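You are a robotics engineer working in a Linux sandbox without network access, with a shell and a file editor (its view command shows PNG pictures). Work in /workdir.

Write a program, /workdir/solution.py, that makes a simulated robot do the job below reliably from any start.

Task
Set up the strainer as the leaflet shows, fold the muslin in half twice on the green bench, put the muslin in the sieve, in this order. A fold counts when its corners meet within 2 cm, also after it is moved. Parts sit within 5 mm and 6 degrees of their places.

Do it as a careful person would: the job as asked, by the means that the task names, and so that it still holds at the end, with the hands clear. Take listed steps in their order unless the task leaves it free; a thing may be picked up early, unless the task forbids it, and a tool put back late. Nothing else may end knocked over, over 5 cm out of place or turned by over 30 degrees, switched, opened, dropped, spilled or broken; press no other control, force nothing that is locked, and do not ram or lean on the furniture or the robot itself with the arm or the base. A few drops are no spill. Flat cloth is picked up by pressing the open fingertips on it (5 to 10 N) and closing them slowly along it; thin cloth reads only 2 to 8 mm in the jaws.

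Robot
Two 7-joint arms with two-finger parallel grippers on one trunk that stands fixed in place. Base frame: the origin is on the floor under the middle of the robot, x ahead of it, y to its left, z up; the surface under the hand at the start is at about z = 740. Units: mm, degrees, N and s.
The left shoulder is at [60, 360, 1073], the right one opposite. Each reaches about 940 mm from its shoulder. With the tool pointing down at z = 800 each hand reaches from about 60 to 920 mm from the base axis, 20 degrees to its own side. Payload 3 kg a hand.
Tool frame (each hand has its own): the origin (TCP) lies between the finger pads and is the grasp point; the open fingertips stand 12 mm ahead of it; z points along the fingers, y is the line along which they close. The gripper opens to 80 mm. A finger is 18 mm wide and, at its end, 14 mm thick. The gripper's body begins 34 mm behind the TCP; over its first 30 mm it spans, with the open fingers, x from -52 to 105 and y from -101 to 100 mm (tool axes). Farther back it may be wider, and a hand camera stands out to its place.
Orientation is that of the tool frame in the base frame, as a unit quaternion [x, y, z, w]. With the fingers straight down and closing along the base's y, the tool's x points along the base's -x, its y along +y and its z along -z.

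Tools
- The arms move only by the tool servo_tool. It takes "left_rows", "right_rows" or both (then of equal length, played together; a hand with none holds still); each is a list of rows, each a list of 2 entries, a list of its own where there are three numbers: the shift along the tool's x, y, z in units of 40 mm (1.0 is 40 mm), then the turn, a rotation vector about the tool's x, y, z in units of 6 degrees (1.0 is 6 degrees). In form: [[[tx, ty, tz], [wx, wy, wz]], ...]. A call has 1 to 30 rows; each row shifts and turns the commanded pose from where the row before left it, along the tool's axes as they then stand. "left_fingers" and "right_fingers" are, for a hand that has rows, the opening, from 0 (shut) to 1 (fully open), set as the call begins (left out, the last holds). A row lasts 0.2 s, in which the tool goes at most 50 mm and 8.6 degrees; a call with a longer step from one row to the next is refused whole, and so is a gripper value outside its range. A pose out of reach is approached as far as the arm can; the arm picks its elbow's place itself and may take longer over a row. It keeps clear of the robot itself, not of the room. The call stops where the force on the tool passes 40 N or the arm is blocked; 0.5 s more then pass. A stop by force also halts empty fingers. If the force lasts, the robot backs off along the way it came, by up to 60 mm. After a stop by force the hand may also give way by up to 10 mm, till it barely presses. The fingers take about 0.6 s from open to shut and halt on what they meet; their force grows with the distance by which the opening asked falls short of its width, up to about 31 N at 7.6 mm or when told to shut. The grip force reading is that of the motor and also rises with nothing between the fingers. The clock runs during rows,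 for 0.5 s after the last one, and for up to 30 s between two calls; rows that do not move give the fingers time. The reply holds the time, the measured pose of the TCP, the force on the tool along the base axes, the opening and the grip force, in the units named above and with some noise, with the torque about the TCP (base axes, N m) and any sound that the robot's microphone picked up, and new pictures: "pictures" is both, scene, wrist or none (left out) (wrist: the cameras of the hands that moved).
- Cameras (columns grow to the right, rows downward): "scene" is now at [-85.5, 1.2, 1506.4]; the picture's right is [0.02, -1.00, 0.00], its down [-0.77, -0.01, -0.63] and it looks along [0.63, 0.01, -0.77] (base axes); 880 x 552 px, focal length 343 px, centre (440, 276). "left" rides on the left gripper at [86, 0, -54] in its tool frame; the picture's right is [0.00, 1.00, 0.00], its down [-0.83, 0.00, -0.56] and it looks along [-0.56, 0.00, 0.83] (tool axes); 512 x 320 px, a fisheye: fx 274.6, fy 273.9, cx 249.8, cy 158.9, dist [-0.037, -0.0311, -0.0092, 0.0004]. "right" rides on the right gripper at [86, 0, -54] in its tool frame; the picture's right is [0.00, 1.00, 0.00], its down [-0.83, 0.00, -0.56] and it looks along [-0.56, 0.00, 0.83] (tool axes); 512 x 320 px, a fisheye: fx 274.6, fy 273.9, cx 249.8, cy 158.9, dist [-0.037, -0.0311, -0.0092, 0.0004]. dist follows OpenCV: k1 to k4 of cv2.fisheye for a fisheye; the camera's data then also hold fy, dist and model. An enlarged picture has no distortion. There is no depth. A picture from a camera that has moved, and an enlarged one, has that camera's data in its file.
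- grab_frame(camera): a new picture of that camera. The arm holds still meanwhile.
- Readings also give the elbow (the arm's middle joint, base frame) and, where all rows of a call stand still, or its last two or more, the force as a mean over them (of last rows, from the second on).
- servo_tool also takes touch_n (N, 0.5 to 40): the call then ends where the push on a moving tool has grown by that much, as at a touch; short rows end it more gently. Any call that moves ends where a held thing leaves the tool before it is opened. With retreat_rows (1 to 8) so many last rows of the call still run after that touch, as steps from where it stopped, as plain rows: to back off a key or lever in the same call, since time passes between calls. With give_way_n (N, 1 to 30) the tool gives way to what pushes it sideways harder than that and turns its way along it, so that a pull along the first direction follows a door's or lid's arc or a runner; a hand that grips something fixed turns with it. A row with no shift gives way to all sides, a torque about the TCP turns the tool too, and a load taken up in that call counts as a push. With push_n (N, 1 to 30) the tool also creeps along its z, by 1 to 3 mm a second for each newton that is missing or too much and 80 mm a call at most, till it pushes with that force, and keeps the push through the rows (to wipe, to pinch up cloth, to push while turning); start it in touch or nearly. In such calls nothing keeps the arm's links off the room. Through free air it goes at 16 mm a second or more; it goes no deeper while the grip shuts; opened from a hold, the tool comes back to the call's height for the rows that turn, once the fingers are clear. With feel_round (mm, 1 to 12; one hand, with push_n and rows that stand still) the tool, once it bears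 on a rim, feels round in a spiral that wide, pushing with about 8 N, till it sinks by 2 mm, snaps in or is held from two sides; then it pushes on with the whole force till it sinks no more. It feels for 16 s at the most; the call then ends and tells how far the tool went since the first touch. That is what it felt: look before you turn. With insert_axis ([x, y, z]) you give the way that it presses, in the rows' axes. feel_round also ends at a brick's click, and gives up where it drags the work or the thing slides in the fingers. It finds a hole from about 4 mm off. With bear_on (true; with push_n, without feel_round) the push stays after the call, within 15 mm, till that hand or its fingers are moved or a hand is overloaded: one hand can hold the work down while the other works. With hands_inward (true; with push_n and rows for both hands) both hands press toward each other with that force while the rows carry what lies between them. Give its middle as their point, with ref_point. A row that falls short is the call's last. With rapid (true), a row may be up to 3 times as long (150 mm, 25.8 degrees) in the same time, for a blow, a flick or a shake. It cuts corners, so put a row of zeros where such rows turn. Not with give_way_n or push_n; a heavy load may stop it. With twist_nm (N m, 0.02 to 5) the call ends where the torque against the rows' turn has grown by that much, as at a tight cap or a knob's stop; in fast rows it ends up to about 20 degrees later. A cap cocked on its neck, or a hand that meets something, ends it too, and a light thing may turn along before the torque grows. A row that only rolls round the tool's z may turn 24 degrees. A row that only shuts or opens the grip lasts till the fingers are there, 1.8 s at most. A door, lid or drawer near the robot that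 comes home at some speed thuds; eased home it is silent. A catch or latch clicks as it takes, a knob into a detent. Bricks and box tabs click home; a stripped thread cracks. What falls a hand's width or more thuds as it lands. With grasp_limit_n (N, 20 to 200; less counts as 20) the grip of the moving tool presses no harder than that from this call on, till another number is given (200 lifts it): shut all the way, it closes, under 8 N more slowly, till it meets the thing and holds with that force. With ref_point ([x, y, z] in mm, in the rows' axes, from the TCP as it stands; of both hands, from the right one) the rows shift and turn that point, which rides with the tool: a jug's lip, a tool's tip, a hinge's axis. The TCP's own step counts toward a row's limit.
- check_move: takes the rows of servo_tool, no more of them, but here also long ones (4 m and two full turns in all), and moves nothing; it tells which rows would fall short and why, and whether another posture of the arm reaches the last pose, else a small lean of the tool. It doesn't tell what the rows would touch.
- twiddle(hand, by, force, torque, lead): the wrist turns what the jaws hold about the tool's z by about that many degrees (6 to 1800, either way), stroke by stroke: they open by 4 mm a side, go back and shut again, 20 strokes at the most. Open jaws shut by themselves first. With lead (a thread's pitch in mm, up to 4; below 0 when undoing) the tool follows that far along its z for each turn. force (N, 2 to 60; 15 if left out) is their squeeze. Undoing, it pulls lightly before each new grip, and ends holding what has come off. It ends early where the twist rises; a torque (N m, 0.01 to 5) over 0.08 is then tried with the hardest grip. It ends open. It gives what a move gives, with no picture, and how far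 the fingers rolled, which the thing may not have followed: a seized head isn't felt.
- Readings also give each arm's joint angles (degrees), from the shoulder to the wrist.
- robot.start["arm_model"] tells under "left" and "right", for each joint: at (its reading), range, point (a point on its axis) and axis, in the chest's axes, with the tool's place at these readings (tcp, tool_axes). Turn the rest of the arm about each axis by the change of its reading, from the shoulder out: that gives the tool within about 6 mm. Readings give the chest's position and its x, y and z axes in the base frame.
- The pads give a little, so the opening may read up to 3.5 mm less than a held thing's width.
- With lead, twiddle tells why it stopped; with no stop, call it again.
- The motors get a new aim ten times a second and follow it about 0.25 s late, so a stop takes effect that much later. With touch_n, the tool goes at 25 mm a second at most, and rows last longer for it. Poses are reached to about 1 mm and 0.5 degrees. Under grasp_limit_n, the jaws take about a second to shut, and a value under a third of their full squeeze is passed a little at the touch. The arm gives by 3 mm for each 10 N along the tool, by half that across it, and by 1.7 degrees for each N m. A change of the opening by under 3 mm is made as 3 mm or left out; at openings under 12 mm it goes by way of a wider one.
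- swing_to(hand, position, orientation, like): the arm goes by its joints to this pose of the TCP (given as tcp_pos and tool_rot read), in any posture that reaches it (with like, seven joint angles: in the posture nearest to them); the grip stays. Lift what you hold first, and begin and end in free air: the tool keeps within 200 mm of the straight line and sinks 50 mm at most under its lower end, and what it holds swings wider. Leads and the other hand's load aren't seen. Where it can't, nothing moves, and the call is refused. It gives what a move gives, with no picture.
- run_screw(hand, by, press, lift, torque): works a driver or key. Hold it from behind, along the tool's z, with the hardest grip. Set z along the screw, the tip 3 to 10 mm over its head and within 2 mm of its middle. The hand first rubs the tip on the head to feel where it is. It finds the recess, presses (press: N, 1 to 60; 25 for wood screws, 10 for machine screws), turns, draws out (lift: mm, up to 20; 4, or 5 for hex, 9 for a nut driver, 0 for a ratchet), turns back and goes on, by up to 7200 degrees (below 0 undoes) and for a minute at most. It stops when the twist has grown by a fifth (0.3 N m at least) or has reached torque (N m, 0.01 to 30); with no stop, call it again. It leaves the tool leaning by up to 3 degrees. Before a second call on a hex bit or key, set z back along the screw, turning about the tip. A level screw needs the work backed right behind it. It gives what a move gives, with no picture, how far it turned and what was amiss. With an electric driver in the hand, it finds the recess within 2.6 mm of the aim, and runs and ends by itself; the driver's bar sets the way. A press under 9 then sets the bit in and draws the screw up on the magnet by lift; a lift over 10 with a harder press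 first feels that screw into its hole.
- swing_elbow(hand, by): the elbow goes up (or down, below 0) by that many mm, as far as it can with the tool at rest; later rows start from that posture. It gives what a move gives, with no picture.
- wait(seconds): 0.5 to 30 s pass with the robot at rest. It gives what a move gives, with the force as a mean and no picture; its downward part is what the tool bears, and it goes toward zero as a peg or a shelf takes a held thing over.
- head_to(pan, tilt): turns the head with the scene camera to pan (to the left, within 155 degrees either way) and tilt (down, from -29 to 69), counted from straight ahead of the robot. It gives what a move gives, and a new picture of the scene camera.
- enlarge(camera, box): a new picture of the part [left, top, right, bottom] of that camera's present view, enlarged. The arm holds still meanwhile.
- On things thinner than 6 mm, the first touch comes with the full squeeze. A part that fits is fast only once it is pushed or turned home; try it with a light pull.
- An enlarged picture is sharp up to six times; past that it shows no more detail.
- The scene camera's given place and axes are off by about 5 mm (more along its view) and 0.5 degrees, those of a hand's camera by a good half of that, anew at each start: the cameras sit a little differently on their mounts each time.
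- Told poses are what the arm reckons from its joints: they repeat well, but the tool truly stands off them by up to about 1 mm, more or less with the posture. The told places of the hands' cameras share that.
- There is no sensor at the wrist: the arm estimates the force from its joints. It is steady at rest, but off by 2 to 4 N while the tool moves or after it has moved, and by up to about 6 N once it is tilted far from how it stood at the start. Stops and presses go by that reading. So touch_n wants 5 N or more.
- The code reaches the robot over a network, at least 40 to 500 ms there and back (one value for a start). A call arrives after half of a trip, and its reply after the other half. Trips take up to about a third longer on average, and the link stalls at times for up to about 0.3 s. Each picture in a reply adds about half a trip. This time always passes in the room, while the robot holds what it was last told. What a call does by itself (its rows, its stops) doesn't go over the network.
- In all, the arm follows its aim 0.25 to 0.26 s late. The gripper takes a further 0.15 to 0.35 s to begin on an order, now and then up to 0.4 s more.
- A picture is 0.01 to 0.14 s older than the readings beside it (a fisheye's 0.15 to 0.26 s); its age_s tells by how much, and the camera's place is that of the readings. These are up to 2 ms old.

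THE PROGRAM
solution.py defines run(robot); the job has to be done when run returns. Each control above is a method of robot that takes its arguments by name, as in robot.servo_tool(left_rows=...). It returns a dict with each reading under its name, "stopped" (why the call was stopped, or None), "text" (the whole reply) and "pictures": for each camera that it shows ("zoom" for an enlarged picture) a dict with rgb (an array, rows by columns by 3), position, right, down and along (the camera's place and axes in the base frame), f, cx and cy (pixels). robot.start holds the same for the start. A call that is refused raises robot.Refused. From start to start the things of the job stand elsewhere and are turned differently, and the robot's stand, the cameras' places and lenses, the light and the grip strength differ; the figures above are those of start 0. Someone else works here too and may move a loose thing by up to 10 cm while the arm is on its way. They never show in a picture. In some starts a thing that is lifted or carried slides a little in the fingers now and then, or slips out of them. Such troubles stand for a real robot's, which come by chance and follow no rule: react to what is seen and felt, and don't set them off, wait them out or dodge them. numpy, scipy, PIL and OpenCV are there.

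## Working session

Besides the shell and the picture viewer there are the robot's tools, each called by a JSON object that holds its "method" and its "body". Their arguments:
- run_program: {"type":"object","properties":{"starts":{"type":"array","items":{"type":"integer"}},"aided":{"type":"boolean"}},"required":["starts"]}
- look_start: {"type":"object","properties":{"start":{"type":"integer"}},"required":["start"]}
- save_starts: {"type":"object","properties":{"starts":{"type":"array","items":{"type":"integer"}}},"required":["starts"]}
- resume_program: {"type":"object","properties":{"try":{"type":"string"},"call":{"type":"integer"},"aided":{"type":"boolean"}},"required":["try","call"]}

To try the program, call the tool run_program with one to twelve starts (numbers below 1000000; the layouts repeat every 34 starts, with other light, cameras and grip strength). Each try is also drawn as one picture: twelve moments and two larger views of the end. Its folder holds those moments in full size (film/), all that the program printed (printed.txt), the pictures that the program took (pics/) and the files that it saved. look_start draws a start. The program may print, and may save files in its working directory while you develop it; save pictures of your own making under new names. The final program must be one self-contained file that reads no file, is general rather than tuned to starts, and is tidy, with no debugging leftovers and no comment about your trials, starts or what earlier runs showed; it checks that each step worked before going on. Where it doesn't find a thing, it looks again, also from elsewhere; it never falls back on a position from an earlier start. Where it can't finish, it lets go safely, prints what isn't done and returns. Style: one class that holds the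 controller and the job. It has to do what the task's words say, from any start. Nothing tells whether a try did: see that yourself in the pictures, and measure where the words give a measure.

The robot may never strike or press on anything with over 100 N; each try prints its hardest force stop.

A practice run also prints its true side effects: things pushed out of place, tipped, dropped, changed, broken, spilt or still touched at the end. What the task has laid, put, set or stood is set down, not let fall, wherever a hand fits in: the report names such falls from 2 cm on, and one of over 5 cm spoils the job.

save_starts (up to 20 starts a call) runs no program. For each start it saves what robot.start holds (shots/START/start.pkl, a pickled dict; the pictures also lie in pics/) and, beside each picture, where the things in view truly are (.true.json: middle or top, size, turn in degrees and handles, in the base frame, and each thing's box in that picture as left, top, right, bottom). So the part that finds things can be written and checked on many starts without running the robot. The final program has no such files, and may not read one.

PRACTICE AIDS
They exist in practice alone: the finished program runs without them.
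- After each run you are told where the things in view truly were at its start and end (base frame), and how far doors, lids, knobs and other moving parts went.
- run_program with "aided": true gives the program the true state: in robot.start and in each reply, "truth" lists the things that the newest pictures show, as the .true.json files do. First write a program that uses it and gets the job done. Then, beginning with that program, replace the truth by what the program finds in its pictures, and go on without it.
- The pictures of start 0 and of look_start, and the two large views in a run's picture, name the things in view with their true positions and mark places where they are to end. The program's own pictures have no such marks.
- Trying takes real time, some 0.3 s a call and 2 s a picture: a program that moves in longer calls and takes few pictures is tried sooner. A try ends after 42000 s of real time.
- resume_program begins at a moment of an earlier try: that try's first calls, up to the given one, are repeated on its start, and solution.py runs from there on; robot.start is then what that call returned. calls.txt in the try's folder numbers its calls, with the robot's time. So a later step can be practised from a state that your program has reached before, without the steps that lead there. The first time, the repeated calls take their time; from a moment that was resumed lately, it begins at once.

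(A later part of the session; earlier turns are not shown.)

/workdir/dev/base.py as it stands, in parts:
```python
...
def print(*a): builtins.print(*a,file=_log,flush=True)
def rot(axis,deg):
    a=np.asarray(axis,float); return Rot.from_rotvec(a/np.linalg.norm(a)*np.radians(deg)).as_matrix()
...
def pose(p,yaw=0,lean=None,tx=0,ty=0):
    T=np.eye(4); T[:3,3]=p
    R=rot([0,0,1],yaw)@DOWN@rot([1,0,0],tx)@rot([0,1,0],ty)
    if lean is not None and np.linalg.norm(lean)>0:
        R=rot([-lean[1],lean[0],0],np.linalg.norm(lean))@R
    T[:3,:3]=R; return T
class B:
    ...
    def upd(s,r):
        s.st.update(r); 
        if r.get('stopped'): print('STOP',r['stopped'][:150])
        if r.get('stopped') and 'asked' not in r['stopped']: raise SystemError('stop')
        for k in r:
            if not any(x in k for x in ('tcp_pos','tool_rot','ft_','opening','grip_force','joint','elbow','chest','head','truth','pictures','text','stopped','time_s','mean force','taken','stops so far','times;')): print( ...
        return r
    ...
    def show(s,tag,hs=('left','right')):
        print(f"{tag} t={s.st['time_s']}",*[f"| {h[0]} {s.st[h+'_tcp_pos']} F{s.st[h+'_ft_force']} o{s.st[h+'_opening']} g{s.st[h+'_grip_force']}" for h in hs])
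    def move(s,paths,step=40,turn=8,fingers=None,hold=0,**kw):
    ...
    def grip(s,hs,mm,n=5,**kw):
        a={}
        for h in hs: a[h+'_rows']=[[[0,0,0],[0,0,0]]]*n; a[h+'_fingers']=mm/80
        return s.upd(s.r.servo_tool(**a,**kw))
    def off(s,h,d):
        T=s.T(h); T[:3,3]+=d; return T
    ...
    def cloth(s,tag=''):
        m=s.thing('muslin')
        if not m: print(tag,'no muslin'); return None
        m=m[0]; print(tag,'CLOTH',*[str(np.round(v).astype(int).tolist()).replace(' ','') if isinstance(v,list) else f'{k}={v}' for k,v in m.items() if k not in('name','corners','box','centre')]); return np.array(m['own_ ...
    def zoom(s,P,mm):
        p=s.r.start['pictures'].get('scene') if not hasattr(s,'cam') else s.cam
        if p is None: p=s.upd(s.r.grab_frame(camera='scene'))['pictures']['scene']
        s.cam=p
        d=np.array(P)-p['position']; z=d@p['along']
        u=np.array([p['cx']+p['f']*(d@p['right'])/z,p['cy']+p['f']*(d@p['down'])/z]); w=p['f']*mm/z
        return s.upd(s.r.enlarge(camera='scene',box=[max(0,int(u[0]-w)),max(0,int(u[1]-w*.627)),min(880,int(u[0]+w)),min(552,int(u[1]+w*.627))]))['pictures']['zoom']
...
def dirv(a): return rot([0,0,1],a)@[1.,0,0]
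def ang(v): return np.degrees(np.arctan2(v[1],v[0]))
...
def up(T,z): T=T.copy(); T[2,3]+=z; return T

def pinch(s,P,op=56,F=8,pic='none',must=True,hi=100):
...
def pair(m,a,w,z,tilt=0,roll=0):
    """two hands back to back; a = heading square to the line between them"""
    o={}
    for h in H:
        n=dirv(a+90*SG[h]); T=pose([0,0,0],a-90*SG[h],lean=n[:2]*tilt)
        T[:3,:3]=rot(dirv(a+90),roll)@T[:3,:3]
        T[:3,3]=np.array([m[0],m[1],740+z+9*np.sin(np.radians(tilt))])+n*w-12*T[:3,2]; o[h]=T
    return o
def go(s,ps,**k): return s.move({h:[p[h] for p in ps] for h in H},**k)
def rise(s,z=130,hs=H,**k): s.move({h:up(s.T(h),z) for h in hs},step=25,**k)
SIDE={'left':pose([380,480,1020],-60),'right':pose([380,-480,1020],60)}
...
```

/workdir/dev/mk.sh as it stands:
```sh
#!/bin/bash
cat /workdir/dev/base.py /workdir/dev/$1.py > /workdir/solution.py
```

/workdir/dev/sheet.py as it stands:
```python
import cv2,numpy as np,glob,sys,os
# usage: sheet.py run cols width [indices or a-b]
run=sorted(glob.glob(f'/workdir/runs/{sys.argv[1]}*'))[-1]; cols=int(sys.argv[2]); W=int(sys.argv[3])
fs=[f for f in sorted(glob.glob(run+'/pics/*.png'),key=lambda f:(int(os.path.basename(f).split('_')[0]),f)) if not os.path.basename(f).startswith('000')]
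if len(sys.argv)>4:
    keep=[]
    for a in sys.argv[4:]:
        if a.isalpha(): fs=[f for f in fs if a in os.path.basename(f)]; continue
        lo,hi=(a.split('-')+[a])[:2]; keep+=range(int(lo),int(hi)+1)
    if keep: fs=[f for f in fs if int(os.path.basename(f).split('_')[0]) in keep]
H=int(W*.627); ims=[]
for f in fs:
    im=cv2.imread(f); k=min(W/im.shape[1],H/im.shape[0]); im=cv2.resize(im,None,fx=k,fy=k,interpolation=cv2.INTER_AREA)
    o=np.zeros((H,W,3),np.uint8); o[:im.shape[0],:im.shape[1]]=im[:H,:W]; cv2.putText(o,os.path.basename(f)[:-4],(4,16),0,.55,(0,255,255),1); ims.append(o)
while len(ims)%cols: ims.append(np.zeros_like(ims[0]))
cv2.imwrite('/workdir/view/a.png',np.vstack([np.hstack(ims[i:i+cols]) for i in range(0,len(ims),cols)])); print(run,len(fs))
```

```bash
cd /workdir && cat $(ls -d runs/* | tail -1)/log.txt; python3 dev/sheet.py "" 4 380
```

```text
start CLOTH top_z=760.0 [[758,54,741],[513,-154,741],[509,-159,742],[755,50,741]] lies_open=0.54
[6.0, -37.1, -26.6, 158.1, -18.7, 57.7, -65.3] [45.6, -67.5, -59.1, 154.1, -53.2, 82.3, -36.5]
pinched 60 t=227.5 | l [551.4, 45.3, 756.0] F[-0.5, -2.8, 9.3] o6.2 g12.8 | r [619.0, -34.5, 757.0] F[-0.4, 2.2, 8.7] o2.5 g5.2
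pinched CLOTH top_z=808.0 [[736,46,741],[529,-138,741],[527,-138,741],[728,42,742]] lies_open=0.4
hang CLOTH top_z=921.0 [[621,70,741],[512,16,741],[605,-46,758],[627,-17,765]] lies_open=0.16
 t=231.4 | l [548.4, 48.3, 913.3] F[1.4, -2.2, -1.4] o2.3 g42.1 | r [619.4, -36.9, 914.3] F[-1.3, 2.1, -3.2] o2.3 g4.9
lay CLOTH top_z=872.0 [[763,16,741],[639,91,741],[678,-49,741],[694,-43,741]] lies_open=0.22
laid CLOTH top_z=774.0 [[696,22,741],[590,100,741],[622,-54,741],[657,-42,741]] lies_open=0.33
fold2 CLOTH top_z=775.0 [[699,18,741],[590,100,741],[622,-54,741],[659,-46,741]] lies_open=0.35
/workdir/runs/021_start10 15
```

View /workdir/view/a.png

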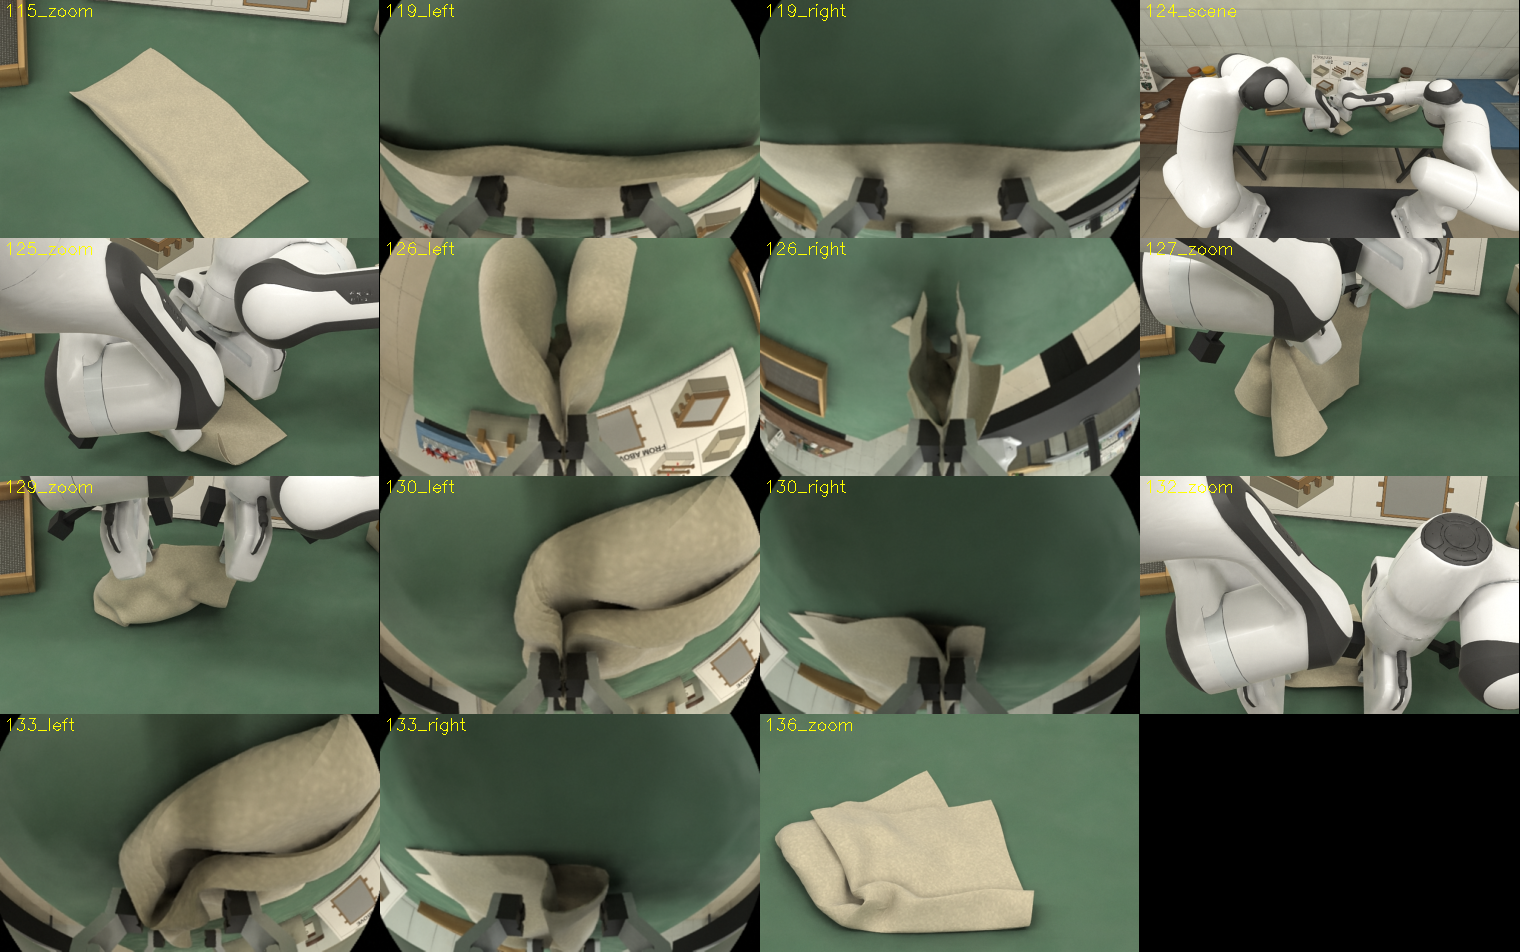

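```bash
cd /workdir && cat >> dev/base.py <<'E'
def hz(s,hs=H):
    for h in hs: s.upd(s.r.enlarge(camera=h,box=[150,130,350,319]))
E
cat > dev/e13.py <<'E'
def run(robot):
    s=B(robot); c=s.cloth('start')
    e=c.mean(0); a=ang(c[0]+c[3]-c[1]-c[2]); m=e+dirv(a+90)*76; w=52; t=16
    go(s,[pair(m,a,140,130,t)],fingers=60)
    go(s,[pair(m,a,w,60,t),pair(m,a,w,16,t)]); go(s,[pair(m,a,w,7,t)])
    s.grip(H,60,n=6,push_n=8); s.show('press')
    r=s.grip(H,0,n=4); s.show('closed'); print(r['text'][:300])
    for k in range(3): s.grip(H,0,n=2); s.show('again')
    hz(s); s.zoom([600,0,800],260); s.cloth('pinched')
    for z in (30,70,120,165):
        go(s,[pair(m,a,w,z,t)],step=10); s.show('up'); hz(s); s.zoom([600,0,800],260); s.cloth(f'hang {z}')
E
dev/mk.sh e13
```

```text
(no output)
```

{"method": "resume_program", "body": {"try": "019_start10", "call": 84, "aided": true}}

```text
start 10: the program ran to its end; ended at 242 s after 28 calls; force stops 0; side effects: muslin is still touched; picture: runs/022_start10/film.png
truly, at the start (base frame, mm): straining tub middle [751.0, -448.0, 777.0], turned 117.0 degrees; wooden bearer middle [489.0, 422.0, 759.0], turned 81.0 degrees; wooden bearer middle [438.0, -5.0, 759.0], turned -91.0 degrees; wooden bearer middle [517.0, -384.0, 759.0], turned 81.0 degrees; sieve middle [687.0, 338.0, 758.0], turned 10.0 degrees; muslin middle [667.0, 3.0, 750.0], its own corners [[517.0, 98.0, 741.0], [574.0, -137.0, 741.0], [784.0, -94.0, 741.0], [759.0, 152.0, 741.0]], 57% lying open; green bench top [770.0, 0.0, 740.0], turned -90.0 degrees; sieve top [687.0, 338.0, 744.0], turned 10.0 degrees
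truly, at the end (base frame, mm): straining tub middle [751.0, -448.0, 777.0], turned 117.0 degrees; wooden bearer middle [688.0, -479.0, 819.0], turned 118.0 degrees; wooden bearer middle [752.0, -447.0, 819.0], turned -63.0 degrees; wooden bearer middle [817.0, -414.0, 819.0], turned 117.0 degrees; sieve middle [773.0, 363.0, 758.0], turned 10.0 degrees; muslin middle [564.0, 34.0, 834.0], its own corners [[606.0, 74.0, 741.0], [502.0, 37.0, 741.0], [617.0, -51.0, 762.0], [638.0, -14.0, 766.0]], 16% lying open; green bench top [770.0, 0.0, 740.0], turned -90.0 degrees; sieve top [773.0, 363.0, 744.0], turned 10.0 degrees; leaflet middle [938.0, -50.0, 873.0], turned -98.0 degrees
```

```bash
cd /workdir && cat $(ls -d runs/* | tail -1)/log.txt; python3 dev/sheet.py "" 4 380 zoom
```

```text
start CLOTH top_z=760.0 [[758,54,741],[513,-154,741],[509,-159,742],[755,50,741]] lies_open=0.54
press t=218.6 | l [550.1, 45.9, 755.7] F[-2.3, 0.0, 7.6] o60.0 g0.0 | r [619.3, -34.9, 757.1] F[0.2, -1.6, 7.8] o60.0 g0.0
closed t=224.9 | l [551.1, 45.4, 756.1] F[0.6, 0.0, 7.7] o2.5 g16.7 | r [619.1, -34.0, 757.0] F[-0.7, 0.3, 7.5] o2.3 g8.4
time_s: 224.9
left_tcp_pos: [551.1, 45.4, 756.1]
left_tool_rot: [0.417, 0.898, -0.06, 0.127]
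left_ft_force: [0.6, 0.0, 7.7]
left_mean force: [0.25, -0.21, 7.46]
left_ft_torque: [0.08, -0.19, 0.02]
left_opening: 2.5
left_grip_force: 16.7
left_joint angles: [34.9, 37.0, 1.9, 124.0, 38.6, 4.4, -51.7]
l
again t=226.1 | l [551.1, 45.4, 756.1] F[0.5, 0.0, 7.6] o2.5 g17.0 | r [619.1, -34.0, 757.0] F[-0.7, 0.4, 7.6] o2.3 g8.4
again t=227.2 | l [551.1, 45.4, 756.1] F[0.5, 0.0, 7.6] o2.5 g16.5 | r [619.1, -34.0, 757.0] F[-0.5, 0.3, 7.6] o2.3 g8.8
again t=228.4 | l [551.1, 45.4, 756.1] F[0.7, -0.1, 7.7] o2.5 g16.8 | r [619.1, -34.0, 757.0] F[-0.5, 0.3, 7.7] o2.3 g9.3
pinched CLOTH top_z=772.0 [[737,55,741],[530,-132,741],[525,-133,744],[728,48,742]] lies_open=0.42
up t=231.4 | l [547.5, 48.3, 779.5] F[0.6, -1.3, -1.3] o2.3 g16.6 | r [619.4, -37.0, 780.2] F[-0.4, 1.2, -3.0] o2.3 g7.9
hang 30 CLOTH top_z=787.0 [[729,59,741],[517,-119,741],[513,-123,742],[720,51,742]] lies_open=0.42
up t=234.5 | l [548.9, 47.5, 824.5] F[-1.3, -0.7, -1.7] o2.3 g16.5 | r [620.5, -37.1, 824.2] F[0.0, 0.8, -3.2] o2.3 g8.9
hang 70 CLOTH top_z=830.0 [[709,52,741],[537,-94,741],[549,-116,741],[702,37,741]] lies_open=0.36
up t=237.7 | l [548.5, 47.7, 873.5] F[0.2, -0.8, -2.2] o2.3 g16.9 | r [620.1, -36.3, 873.6] F[-0.4, 1.5, -1.2] o2.3 g8.5
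hang 120 CLOTH top_z=878.0 [[665,52,741],[558,-39,741],[589,-82,741],[665,6,741]] lies_open=0.24
up t=240.7 | l [548.9, 48.8, 919.6] F[0.1, -1.6, 0.1] o2.3 g16.6 | r [620.6, -36.6, 919.1] F[-0.8, 1.8, -1.7] o2.3 g8.5
hang 165 CLOTH top_z=925.0 [[606,74,741],[502,37,741],[617,-50,762],[639,-13,766]] lies_open=0.16
/workdir/runs/022_start10 16
```

View /workdir/view/a.png

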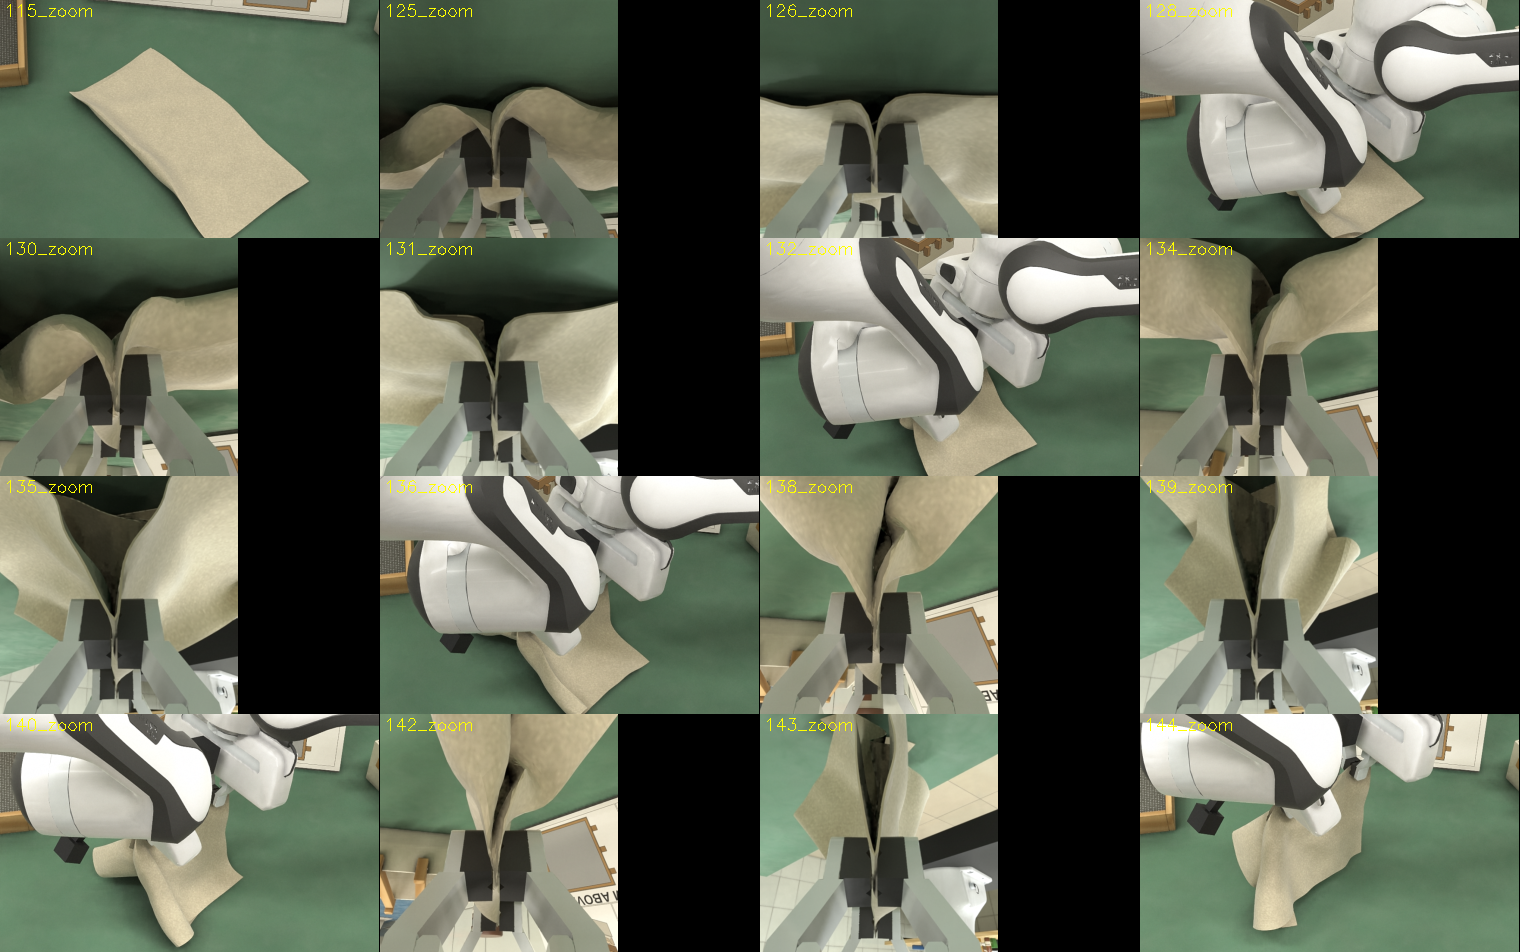

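```bash
cd /workdir && cat > dev/e14.py <<'E'
def run(robot):
    s=B(robot); c=s.cloth('start'); h='right'
    for t,op,d,F,mode in [(0,60,25,8,'push'),(0,78,25,8,'push'),(0,70,40,8,'push'),(0,70,25,4,'push'),(0,70,25,13,'push'),(16,78,30,8,'push'),(0,70,25,8,'fast'),(0,50,25,8,'push')]:
        e=c.mean(0); a=ang(c[0]+c[3]-c[1]-c[2]); m=e+dirv(a+90)*d
        P=lambda z:{h:pair(m,a,0,z,t)[h]}
        s.move(P(100),fingers=op); s.move(P(16)); s.move(P(7))
        s.grip([h],op,n=7,push_n=F); s.show(f'== {t,op,d,F,mode}',[h])
        s.grip([h],0,n=4,**({'push_n':F} if mode=='push' else {})); s.grip([h],0,n=2); s.show('closed',[h]); hz(s,[h]); k=s.cloth('  ')
        print('  gathered',np.round([np.linalg.norm(c[i]-c[j])-np.linalg.norm(k[i]-k[j]) for i,j in ((0,1),(2,3))]))
        s.move(P(40),step=10); s.show('up',[h]); hz(s,[h])
        s.move(P(3),step=10); s.grip([h],op,n=4); s.move(P(90),pictures='wrist'); c=s.cloth('  ')
        u=dirv(a); n=dirv(a+90); A=(c[0]+c[3])/2+n*25-u*25; Bq=(c[1]+c[2])/2+n*25+u*25; g=(324-np.linalg.norm(c[0]+c[3]-c[1]-c[2])/2)/2
        Q={'left':pose([*A[:2],752],-60),'right':pose([*Bq[:2],752],60)}
        s.move({h:up(Q[h],90)},fingers=0); s.move({x:[up(T,90),up(T,14)] for x,T in Q.items()},fingers=0); s.move({x:up(T,6) for x,T in Q.items()}); s.grip(H,0,n=5,push_n=5)
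        s.move({'left':s.off('left',u*g),'right':s.off('right',-u*g)},step=5,push_n=5); rise(s,90,pictures='wrist'); c=s.cloth('  reset'); s.move({'left':SIDE['left']})
E
dev/mk.sh e14
```

```text
(no output)
```

{"method": "resume_program", "body": {"try": "019_start10", "call": 84, "aided": true}}

```text
start 10: the program ran to its end; ended at 522 s after 152 calls; force stops 0; side effects: none; picture: runs/023_start10/film.png
truly, at the start (base frame, mm): straining tub middle [751.0, -448.0, 777.0], turned 117.0 degrees; wooden bearer middle [489.0, 422.0, 759.0], turned 81.0 degrees; wooden bearer middle [438.0, -5.0, 759.0], turned -91.0 degrees; wooden bearer middle [517.0, -384.0, 759.0], turned 81.0 degrees; sieve middle [687.0, 338.0, 758.0], turned 10.0 degrees; muslin middle [667.0, 3.0, 750.0], its own corners [[517.0, 98.0, 741.0], [574.0, -137.0, 741.0], [784.0, -94.0, 741.0], [759.0, 152.0, 741.0]], 57% lying open; green bench top [770.0, 0.0, 740.0], turned -90.0 degrees; sieve top [687.0, 338.0, 744.0], turned 10.0 degrees
truly, at the end (base frame, mm): straining tub middle [751.0, -448.0, 777.0], turned 117.0 degrees; wooden bearer middle [688.0, -479.0, 819.0], turned 118.0 degrees; wooden bearer middle [752.0, -447.0, 819.0], turned -63.0 degrees; wooden bearer middle [817.0, -414.0, 819.0], turned 117.0 degrees; sieve middle [773.0, 363.0, 758.0], turned 10.0 degrees; muslin middle [625.0, -20.0, 742.0], its own corners [[775.0, 79.0, 741.0], [580.0, -179.0, 741.0], [605.0, -200.0, 741.0], [787.0, 50.0, 741.0]], 58% lying open; green bench top [770.0, 0.0, 740.0], turned -90.0 degrees; sieve top [773.0, 363.0, 744.0], turned 10.0 degrees; leaflet middle [938.0, -50.0, 873.0], turned -98.0 degrees
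```

```bash
cd /workdir && grep -v '^   CLOTH' $(ls -d runs/* | tail -1)/log.txt; sed -i 's/^H=int(W\*.627)/H=int(W*float(os.environ.get("AR",.627)))/' dev/sheet.py; AR=1 python3 dev/sheet.py "" 6 240 zoom 116-999
```

```text
start CLOTH top_z=760.0 [[758,54,741],[513,-154,741],[509,-159,742],[755,50,741]] lies_open=0.54
== (0, 60, 25, 8, 'push') t=218.8 | r [617.8, -33.2, 755.3] F[-0.7, -1.0, 8.7] o60.0 g0.0
closed t=225.8 | r [617.6, -32.9, 755.3] F[0.6, 0.1, 7.4] o1.8 g42.3
  gathered [36. 66.]
up t=227.7 | r [617.4, -34.2, 787.9] F[0.0, 2.8, -1.0] o1.8 g42.0
  reset CLOTH top_z=759.0 [[767,72,741],[536,-153,741],[536,-162,742],[767,47,741]] lies_open=0.55
== (0, 78, 25, 8, 'push') t=257.4 | r [635.2, -31.2, 755.3] F[-0.9, 0.2, 8.4] o78.2 g0.2
closed t=261.9 | r [635.1, -30.9, 755.6] F[-1.4, 0.0, 8.9] o12.2 g38.3
  gathered [66. 74.]
up t=264.4 | r [634.0, -31.5, 787.0] F[-0.4, 2.7, -0.2] o3.0 g42.1
  reset CLOTH top_z=758.0 [[775,84,741],[559,-155,741],[558,-169,742],[766,64,741]] lies_open=0.55
== (0, 70, 40, 8, 'push') t=295.5 | r [635.1, -16.5, 755.0] F[-2.1, -0.9, 8.4] o69.7 g0.1
closed t=300.0 | r [635.6, -16.0, 755.1] F[0.0, 2.0, 6.9] o12.2 g42.6
  gathered [65. 67.]
up t=302.0 | r [634.2, -18.2, 787.8] F[-0.4, 1.8, -0.8] o12.0 g41.0
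  reset CLOTH top_z=760.0 [[773,86,741],[563,-158,741],[567,-174,742],[767,68,742]] lies_open=0.55
== (0, 70, 25, 4, 'push') t=332.6 | r [648.2, -28.3, 755.4] F[0.6, 0.4, 2.9] o69.9 g0.0
closed t=338.0 | r [648.6, -28.3, 755.5] F[-0.4, 0.6, 4.4] o3.0 g42.2
  gathered [64. 93.]
up t=340.0 | r [648.3, -29.3, 790.3] F[-0.3, 0.9, -1.6] o3.0 g42.2
  reset CLOTH top_z=760.0 [[769,84,741],[567,-167,741],[588,-183,741],[767,73,741]] lies_open=0.56
== (0, 70, 25, 13, 'push') t=371.4 | r [653.6, -32.3, 755.1] F[-2.3, -0.3, 13.1] o69.7 g0.2
closed t=379.0 | r [654.2, -31.9, 755.3] F[0.8, 1.4, 12.2] o3.9 g11.2
  gathered [63. 84.]
up t=381.0 | r [650.7, -34.4, 785.1] F[0.5, 0.8, -1.1] o3.5 g10.1
  reset CLOTH top_z=760.0 [[768,86,741],[575,-172,741],[601,-192,741],[771,74,741]] lies_open=0.56
== (16, 78, 30, 8, 'push') t=411.7 | r [656.2, -35.3, 757.1] F[-0.4, -0.6, 9.5] o78.0 g0.0
closed t=416.7 | r [655.8, -34.4, 757.0] F[1.3, 1.6, 9.3] o3.0 g41.8
  gathered [ 62. 100.]
up t=418.6 | r [656.5, -36.2, 789.9] F[0.3, 0.4, -2.0] o2.8 g42.8
  reset CLOTH top_z=761.0 [[767,83,741],[576,-178,741],[611,-195,741],[775,70,741]] lies_open=0.57
== (0, 70, 25, 8, 'fast') t=449.2 | r [661.9, -41.6, 755.1] F[0.6, -0.1, 7.0] o69.7 g0.0
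closed t=456.8 | r [662.0, -41.6, 755.2] F[0.4, 2.5, 6.9] o3.2 g17.0
  gathered [63. 69.]
up t=458.8 | r [661.5, -40.4, 789.2] F[1.3, 0.5, -1.9] o3.2 g17.2
  reset CLOTH top_z=758.0 [[771,76,741],[574,-180,741],[598,-201,741],[782,55,741]] lies_open=0.58
== (0, 50, 25, 8, 'push') t=489.0 | r [662.4, -47.3, 755.2] F[-2.2, -0.7, 7.6] o50.1 g0.1
closed t=496.6 | r [662.3, -47.4, 755.2] F[0.1, -0.4, 8.2] o2.3 g7.3
  gathered [21. 53.]
up t=498.6 | r [660.1, -48.0, 788.2] F[0.1, 0.9, -0.8] o2.3 g6.7
  reset CLOTH top_z=756.0 [[775,79,741],[580,-179,741],[605,-200,741],[787,50,741]] lies_open=0.58
/workdir/runs/023_start10 16
```

View /workdir/view/a.png

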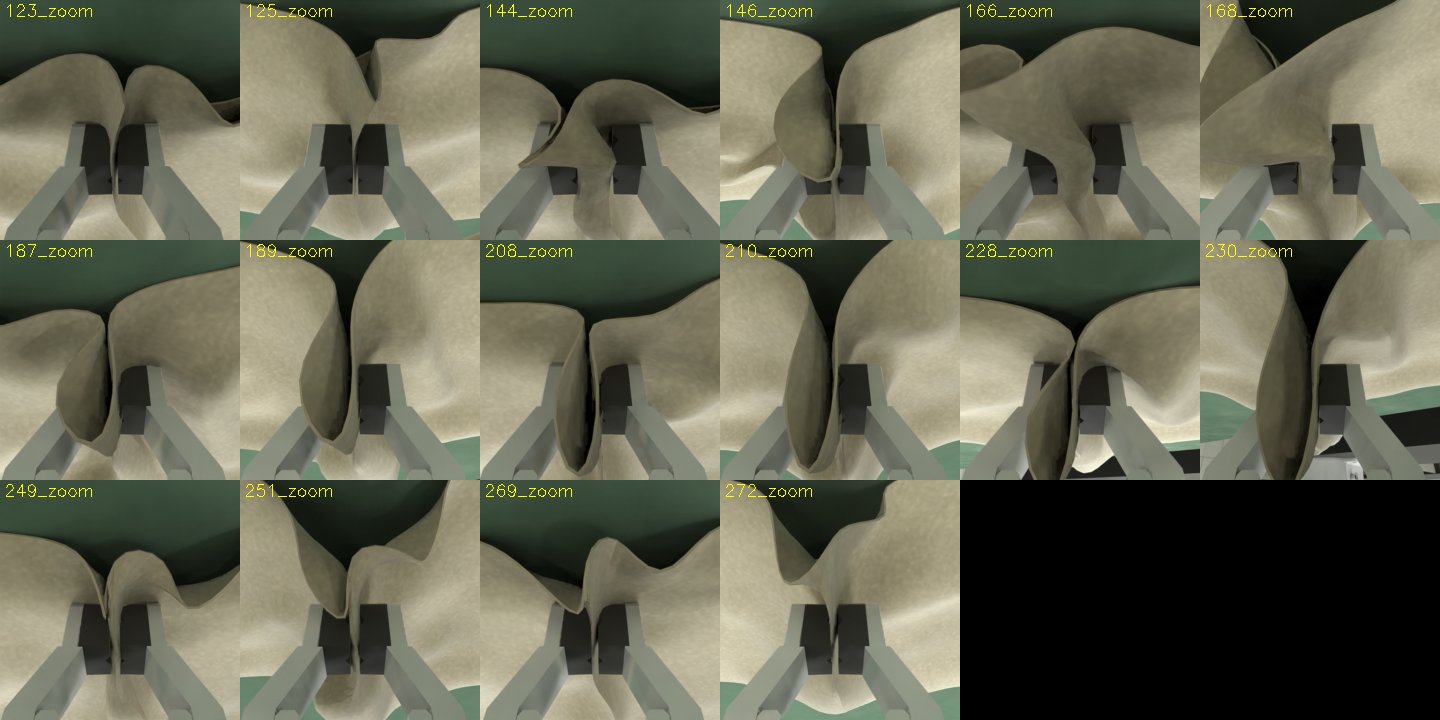

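```bash
cd /workdir && cat > dev/e12.py <<'E'
def run(robot):
    s=B(robot); c=s.cloth('start')
    e=c.mean(0); a=ang(c[0]+c[3]-c[1]-c[2]); m=e+dirv(a+90)*78; w=54; t=14
    go(s,[pair(m,a,140,130,t)],fingers=80)
    pinch(s,pair(m,a,w,0,t),80,pic='wrist'); hz(s); s.cloth('pinched')
    b=0; d=dirv(b); q=np.array([590,0,0])
    go(s,[pair(m,a,w,160,t)],step=15,pictures='wrist'); s.zoom([600,0,800],260); s.cloth('hang'); s.show('')
    go(s,[pair(q+d*50,(a+b)/2,w,160,t),pair(q+d*100,b,w,160,t),pair(q+d*100,b,w,135,t),pair(q+d*50,b,w,100,t)],step=15); s.zoom([600,0,800],260); s.cloth('lay')
    go(s,[pair(q-d*40,b,w,18,t,roll=-10),pair(q-d*60,b,w,10,t,roll=-10)],step=10,pictures='wrist'); s.cloth('laid')
    s.grip(H,70,n=4,pictures='wrist'); rise(s); s.move(SIDE); s.zoom([600,0,740],180); c=s.cloth('fold2')
E
dev/mk.sh e12
```

```text
(no output)
```

{"method": "resume_program", "body": {"try": "019_start10", "call": 84, "aided": true}}

```text
start 10: the program ran to its end; ended at 251 s after 19 calls; force stops 0; side effects: none; picture: runs/024_start10/film.png
truly, at the start (base frame, mm): straining tub middle [751.0, -448.0, 777.0], turned 117.0 degrees; wooden bearer middle [489.0, 422.0, 759.0], turned 81.0 degrees; wooden bearer middle [438.0, -5.0, 759.0], turned -91.0 degrees; wooden bearer middle [517.0, -384.0, 759.0], turned 81.0 degrees; sieve middle [687.0, 338.0, 758.0], turned 10.0 degrees; muslin middle [667.0, 3.0, 750.0], its own corners [[517.0, 98.0, 741.0], [574.0, -137.0, 741.0], [784.0, -94.0, 741.0], [759.0, 152.0, 741.0]], 57% lying open; green bench top [770.0, 0.0, 740.0], turned -90.0 degrees; sieve top [687.0, 338.0, 744.0], turned 10.0 degrees
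truly, at the end (base frame, mm): straining tub middle [751.0, -448.0, 777.0], turned 117.0 degrees; wooden bearer middle [688.0, -479.0, 819.0], turned 118.0 degrees; wooden bearer middle [752.0, -447.0, 819.0], turned -63.0 degrees; wooden bearer middle [817.0, -414.0, 819.0], turned 117.0 degrees; sieve middle [773.0, 363.0, 758.0], turned 10.0 degrees; muslin middle [596.0, 16.0, 751.0], its own corners [[702.0, -32.0, 741.0], [635.0, -6.0, 741.0], [628.0, -48.0, 741.0], [653.0, -77.0, 741.0]], 28% lying open; green bench top [770.0, 0.0, 740.0], turned -90.0 degrees; sieve top [773.0, 363.0, 744.0], turned 10.0 degrees
```

```bash
cd /workdir && cat $(ls -d runs/* | tail -1)/log.txt; python3 dev/sheet.py "" 5 300 116-999
```

```text
start CLOTH top_z=760.0 [[758,54,741],[513,-154,741],[509,-159,742],[755,50,741]] lies_open=0.54
pinched 80 t=227.5 | l [548.6, 48.0, 755.6] F[0.1, -2.3, 8.7] o3.0 g19.9 | r [618.5, -33.8, 756.7] F[-0.3, -1.3, 8.7] o14.5 g39.3
pinched CLOTH top_z=769.0 [[730,38,741],[533,-130,741],[531,-135,742],[722,33,742]] lies_open=0.42
hang CLOTH top_z=925.0 [[623,32,741],[586,-25,741],[595,-26,754],[651,-16,781]] lies_open=0.13
 t=231.4 | l [546.5, 50.2, 909.0] F[2.6, -4.4, -1.4] o2.8 g18.7 | r [619.8, -35.7, 909.3] F[-2.6, 3.7, -3.2] o14.0 g37.7
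lay CLOTH top_z=871.0 [[757,4,741],[671,-21,740],[682,-40,741],[707,-56,741]] lies_open=0.17
laid CLOTH top_z=782.0 [[695,-15,741],[628,-4,741],[626,-44,741],[652,-65,741]] lies_open=0.25
fold2 CLOTH top_z=774.0 [[702,-32,741],[635,-6,741],[628,-48,741],[653,-77,741]] lies_open=0.28
/workdir/runs/024_start10 14
```

View /workdir/view/a.png

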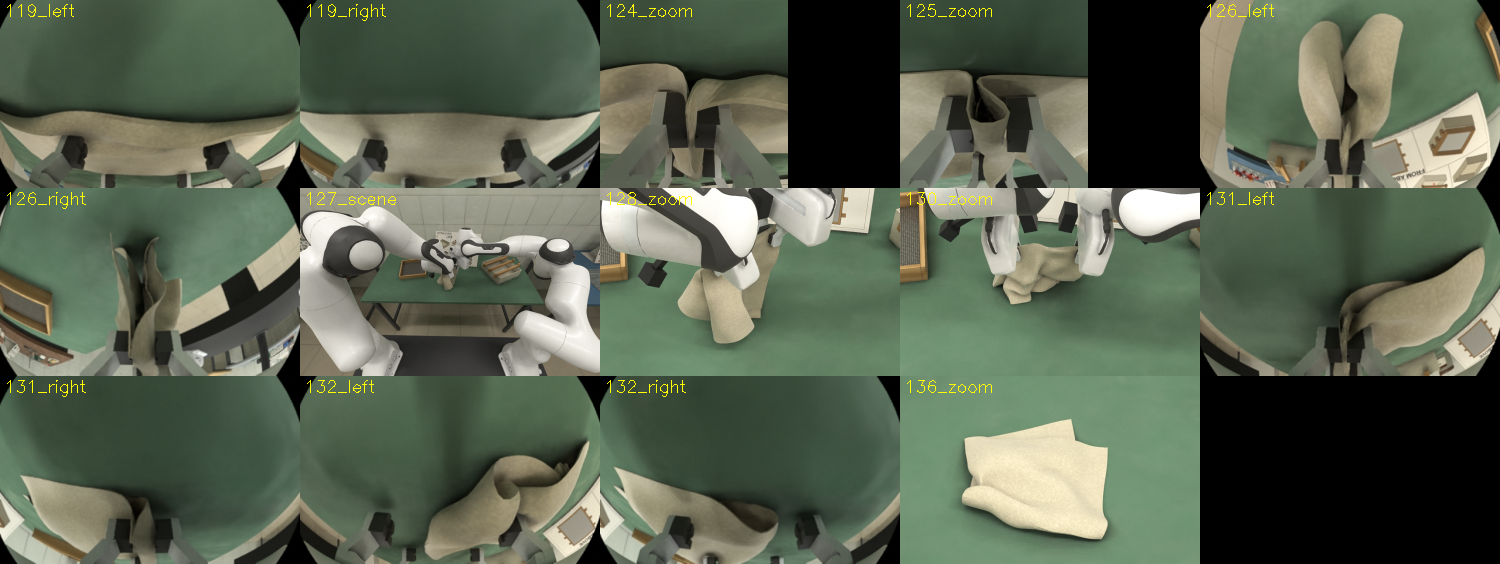

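```bash
cd /workdir && cat >> dev/base.py <<'E'
def unjam(s,hs,lim=6):
    for k in range(4):
        J=[h for h in hs if s.st[h+'_opening']>lim]
        if not J: return
        T={h:s.T(h) for h in J}; W=lambda T,a:T@np.block([[rot([0,0,1],a),np.zeros((3,1))],[np.zeros((1,3)),1]])
        if k%2==0: s.move({h:[W(T[h],8),W(T[h],-8),T[h]] for h in J},hold=2)
        else: s.grip(J,24,n=2); s.grip(J,0,n=4)
        s.show(f'unjam {k}',J)
def arc(n=10,L=150,run=220,z1=10):
    return [(run*np.sin(t)**1.0*(.75)+run*.25*t/(np.pi/2),z1+(L-z1)*np.cos(t)) for t in np.linspace(0,np.pi/2,n)]
E
cat > dev/e12.py <<'E'
def run(robot):
    s=B(robot); c=s.cloth('start')
    e=c.mean(0); a=ang(c[0]+c[3]-c[1]-c[2]); m=e+dirv(a+90)*80; w=52; t=14
    go(s,[pair(m,a,140,130,t)],fingers=74)
    pinch(s,pair(m,a,w,0,t),74); unjam(s,H); hz(s); s.cloth('pinched')
    b=0; d=dirv(b); q=np.array([720,0,0])
    go(s,[pair(m,a,w-2,150,t)],step=15,pictures='wrist'); s.zoom([600,0,800],260); s.cloth('hang'); s.show(''); w-=2
    go(s,[pair((m+q)/2,(a+b)/2,w,150,t),pair(q,b,w,150,t)],step=15)
    A=[pair(q-d*x,b,w,z,t,roll=-10*x/220) for x,z in arc(L=135)]
    go(s,A[:5],step=15); s.zoom([600,0,800],260); s.cloth('lay')
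    go(s,A[5:],step=15,pictures='wrist'); s.cloth('laid')
    s.grip(H,70,n=4,pictures='wrist'); rise(s); s.move(SIDE); s.zoom([580,0,740],180); c=s.cloth('fold2')
E
dev/mk.sh e12
```

```text
(no output)
```

{"method": "resume_program", "body": {"try": "019_start10", "call": 84, "aided": true}}

```text
start 10: the program ran to its end; ended at 263 s after 26 calls; force stops 0; side effects: none; picture: runs/025_start10/film.png
truly, at the start (base frame, mm): straining tub middle [751.0, -448.0, 777.0], turned 117.0 degrees; wooden bearer middle [489.0, 422.0, 759.0], turned 81.0 degrees; wooden bearer middle [438.0, -5.0, 759.0], turned -91.0 degrees; wooden bearer middle [517.0, -384.0, 759.0], turned 81.0 degrees; sieve middle [687.0, 338.0, 758.0], turned 10.0 degrees; muslin middle [667.0, 3.0, 750.0], its own corners [[517.0, 98.0, 741.0], [574.0, -137.0, 741.0], [784.0, -94.0, 741.0], [759.0, 152.0, 741.0]], 57% lying open; green bench top [770.0, 0.0, 740.0], turned -90.0 degrees; sieve top [687.0, 338.0, 744.0], turned 10.0 degrees
truly, at the end (base frame, mm): straining tub middle [751.0, -448.0, 777.0], turned 117.0 degrees; wooden bearer middle [688.0, -479.0, 819.0], turned 118.0 degrees; wooden bearer middle [752.0, -447.0, 819.0], turned -63.0 degrees; wooden bearer middle [817.0, -414.0, 819.0], turned 117.0 degrees; sieve middle [773.0, 363.0, 758.0], turned 10.0 degrees; muslin middle [564.0, 4.0, 745.0], its own corners [[664.0, -56.0, 741.0], [634.0, -38.0, 740.0], [598.0, -96.0, 741.0], [609.0, -90.0, 741.0]], 29% lying open; green bench top [770.0, 0.0, 740.0], turned -90.0 degrees; sieve top [773.0, 363.0, 744.0], turned 10.0 degrees
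```

```bash
cd /workdir && cat $(ls -d runs/* | tail -1)/log.txt; python3 dev/sheet.py "" 4 360 116-999
```

```text
start CLOTH top_z=760.0 [[758,54,741],[513,-154,741],[509,-159,742],[755,50,741]] lies_open=0.54
pinched 74 t=227.2 | l [548.4, 48.7, 755.6] F[-1.0, -0.4, 7.9] o3.5 g9.0 | r [617.1, -31.4, 756.9] F[-1.8, -0.4, 8.2] o14.0 g39.2
unjam 0 t=229.4 | r [616.8, -31.5, 756.9] F[1.1, 1.7, 6.6] o13.8 g39.2
unjam 1 t=233.9 | r [617.1, -31.5, 757.2] F[-0.9, 0.4, 0.5] o14.0 g37.7
unjam 2 t=235.9 | r [617.5, -31.2, 756.9] F[0.5, 1.2, 9.3] o14.0 g37.8
unjam 3 t=240.1 | r [617.4, -31.3, 757.2] F[0.8, 0.8, 0.7] o13.8 g39.9
pinched CLOTH top_z=772.0 [[734,47,741],[524,-132,741],[527,-138,742],[724,33,742]] lies_open=0.44
hang CLOTH top_z=914.0 [[633,20,741],[589,-34,741],[599,-34,746],[677,-3,782]] lies_open=0.18
 t=243.7 | l [547.8, 50.1, 899.0] F[0.9, -0.6, 0.0] o3.2 g9.1 | r [615.5, -32.5, 898.8] F[-2.1, 2.1, -0.5] o13.8 g39.8
lay CLOTH top_z=874.0 [[698,-14,746],[646,-16,741],[626,-73,741],[643,-64,742]] lies_open=0.16
laid CLOTH top_z=779.0 [[663,-28,741],[629,-20,741],[603,-85,741],[613,-76,741]] lies_open=0.26
fold2 CLOTH top_z=770.0 [[664,-56,741],[634,-38,740],[598,-96,741],[609,-90,741]] lies_open=0.29
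/workdir/runs/025_start10 12
```

View /workdir/view/a.png

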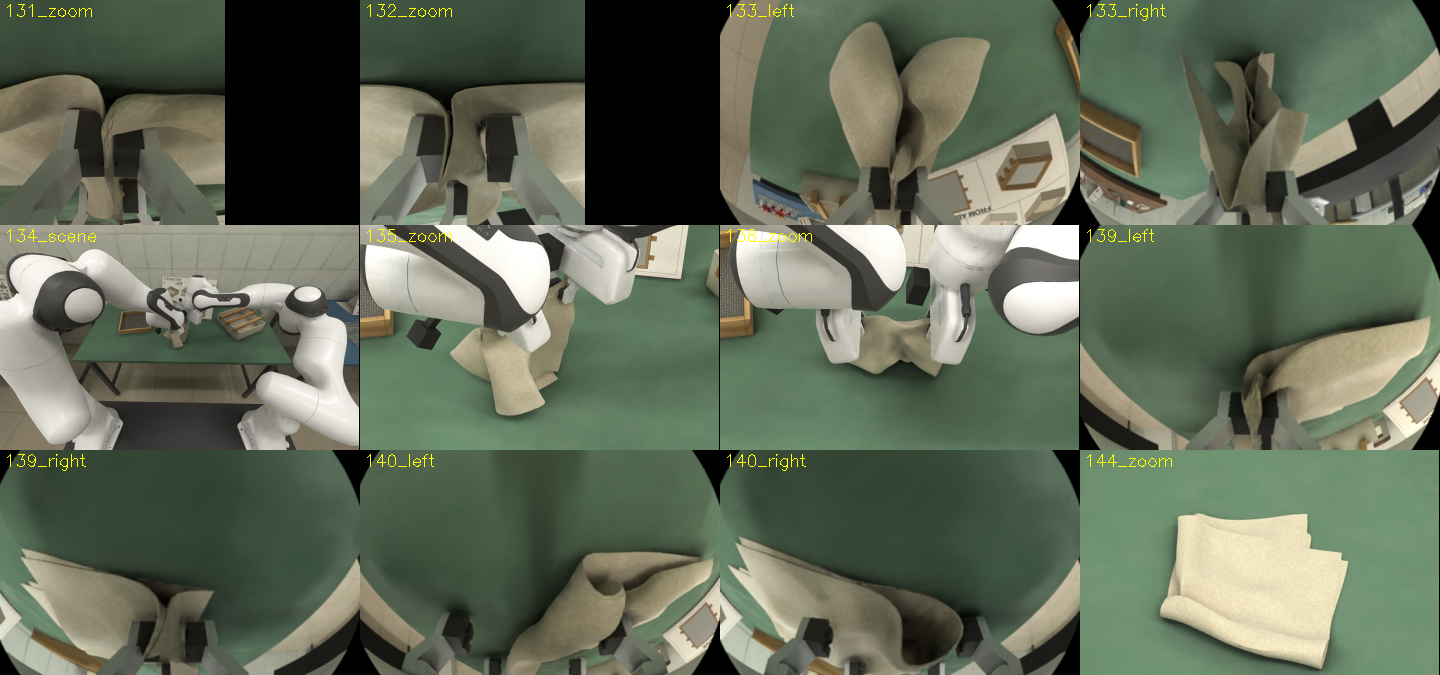

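```bash
cd /workdir && python3 - <<'E'
import json,pickle,numpy as np,collections
cnt=collections.defaultdict(list)
for s in range(34):
    t=json.load(open(f'shots/{s}/pics/000_scene.true.json'))['things']
    b=[x for x in t if x['name']=='green bench'][0]['top']; tub=[x for x in t if x['name']=='straining tub'][0]['centre']
    cnt[b[0]].append((s,int(b[1]),int(tub[0]),int(tub[1])))
for k in sorted(cnt): print(k,cnt[k])
st=pickle.load(open('shots/8/start.pkl','rb'))
print(st['arm_model']['right'])
E
```

```text
620.0 [(8, -100, 562, -429), (15, -150, 671, -527), (25, 0, 542, -351)]
670.0 [(0, -100, 554, -413), (2, -50, 615, -385), (5, -50, 642, -455), (6, 0, 636, -352), (16, 0, 567, -339), (18, -50, 586, -374), (19, 50, 581, -318), (22, 0, 737, -374), (23, 0, 598, -321), (27, 0, 618, -315)]
720.0 [(3, 50, 687, -312), (4, 0, 641, -323), (7, 0, 584, -418), (9, 0, 756, -397), (11, -100, 671, -499), (12, 50, 716, -398), (13, -50, 679, -366), (28, -150, 748, -579), (32, 0, 589, -337)]
770.0 [(1, -100, 766, -485), (10, 0, 751, -448), (14, -100, 700, -488), (17, -50, 714, -378), (24, -100, 708, -406), (26, -100, 731, -450), (29, -100, 773, -513), (30, -50, 750, -444), (31, -50, 678, -408)]
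820.0 [(20, -150, 715, -581), (21, -100, 790, -482), (33, -50, 746, -444)]
{'at': [-4.0, -13.85, 0.61, 142.23, 0.19, 51.65, -3.51], 'range': [[-164.0, 164.0], [-99.0, 99.0], [-164.0, 164.0], [6.0, 174.0], [-164.0, 164.0], [-33.0, 179.0], [-209.0, 119.0]], 'point': [[60.0, -360.0, 0.0], [60.0, -360.0, 0.0], [-15.4, -354.7, 306.8], [64.5, -359.4, 326.6], [416.1, -380.8, 152.8], [416.1, -380.8, 152.8], [503.9, -386.2, 45.7]], 'axis': [[0.0, 0.0, 1.0], [0.0698, 0.9976, 0.0], [-0.2387, 0.0167, 0.9709], [0.0594, 0.9982, -0.0026], [0.7824, -0.0481, -0.6209], [0.0615, 0.9981, 0.0001], [-0.0006, 0.0001, -1.0]], 'slides': [False, False, False, False, False, False, False], 'tcp': [503.8, -386.2, -54.3], 'tool_axes': [[-1.0, 0.0002, 0.0006], [0.0002, 1.0, 0.0001], [-0.0006, 0.0001, -1.0]]}
```

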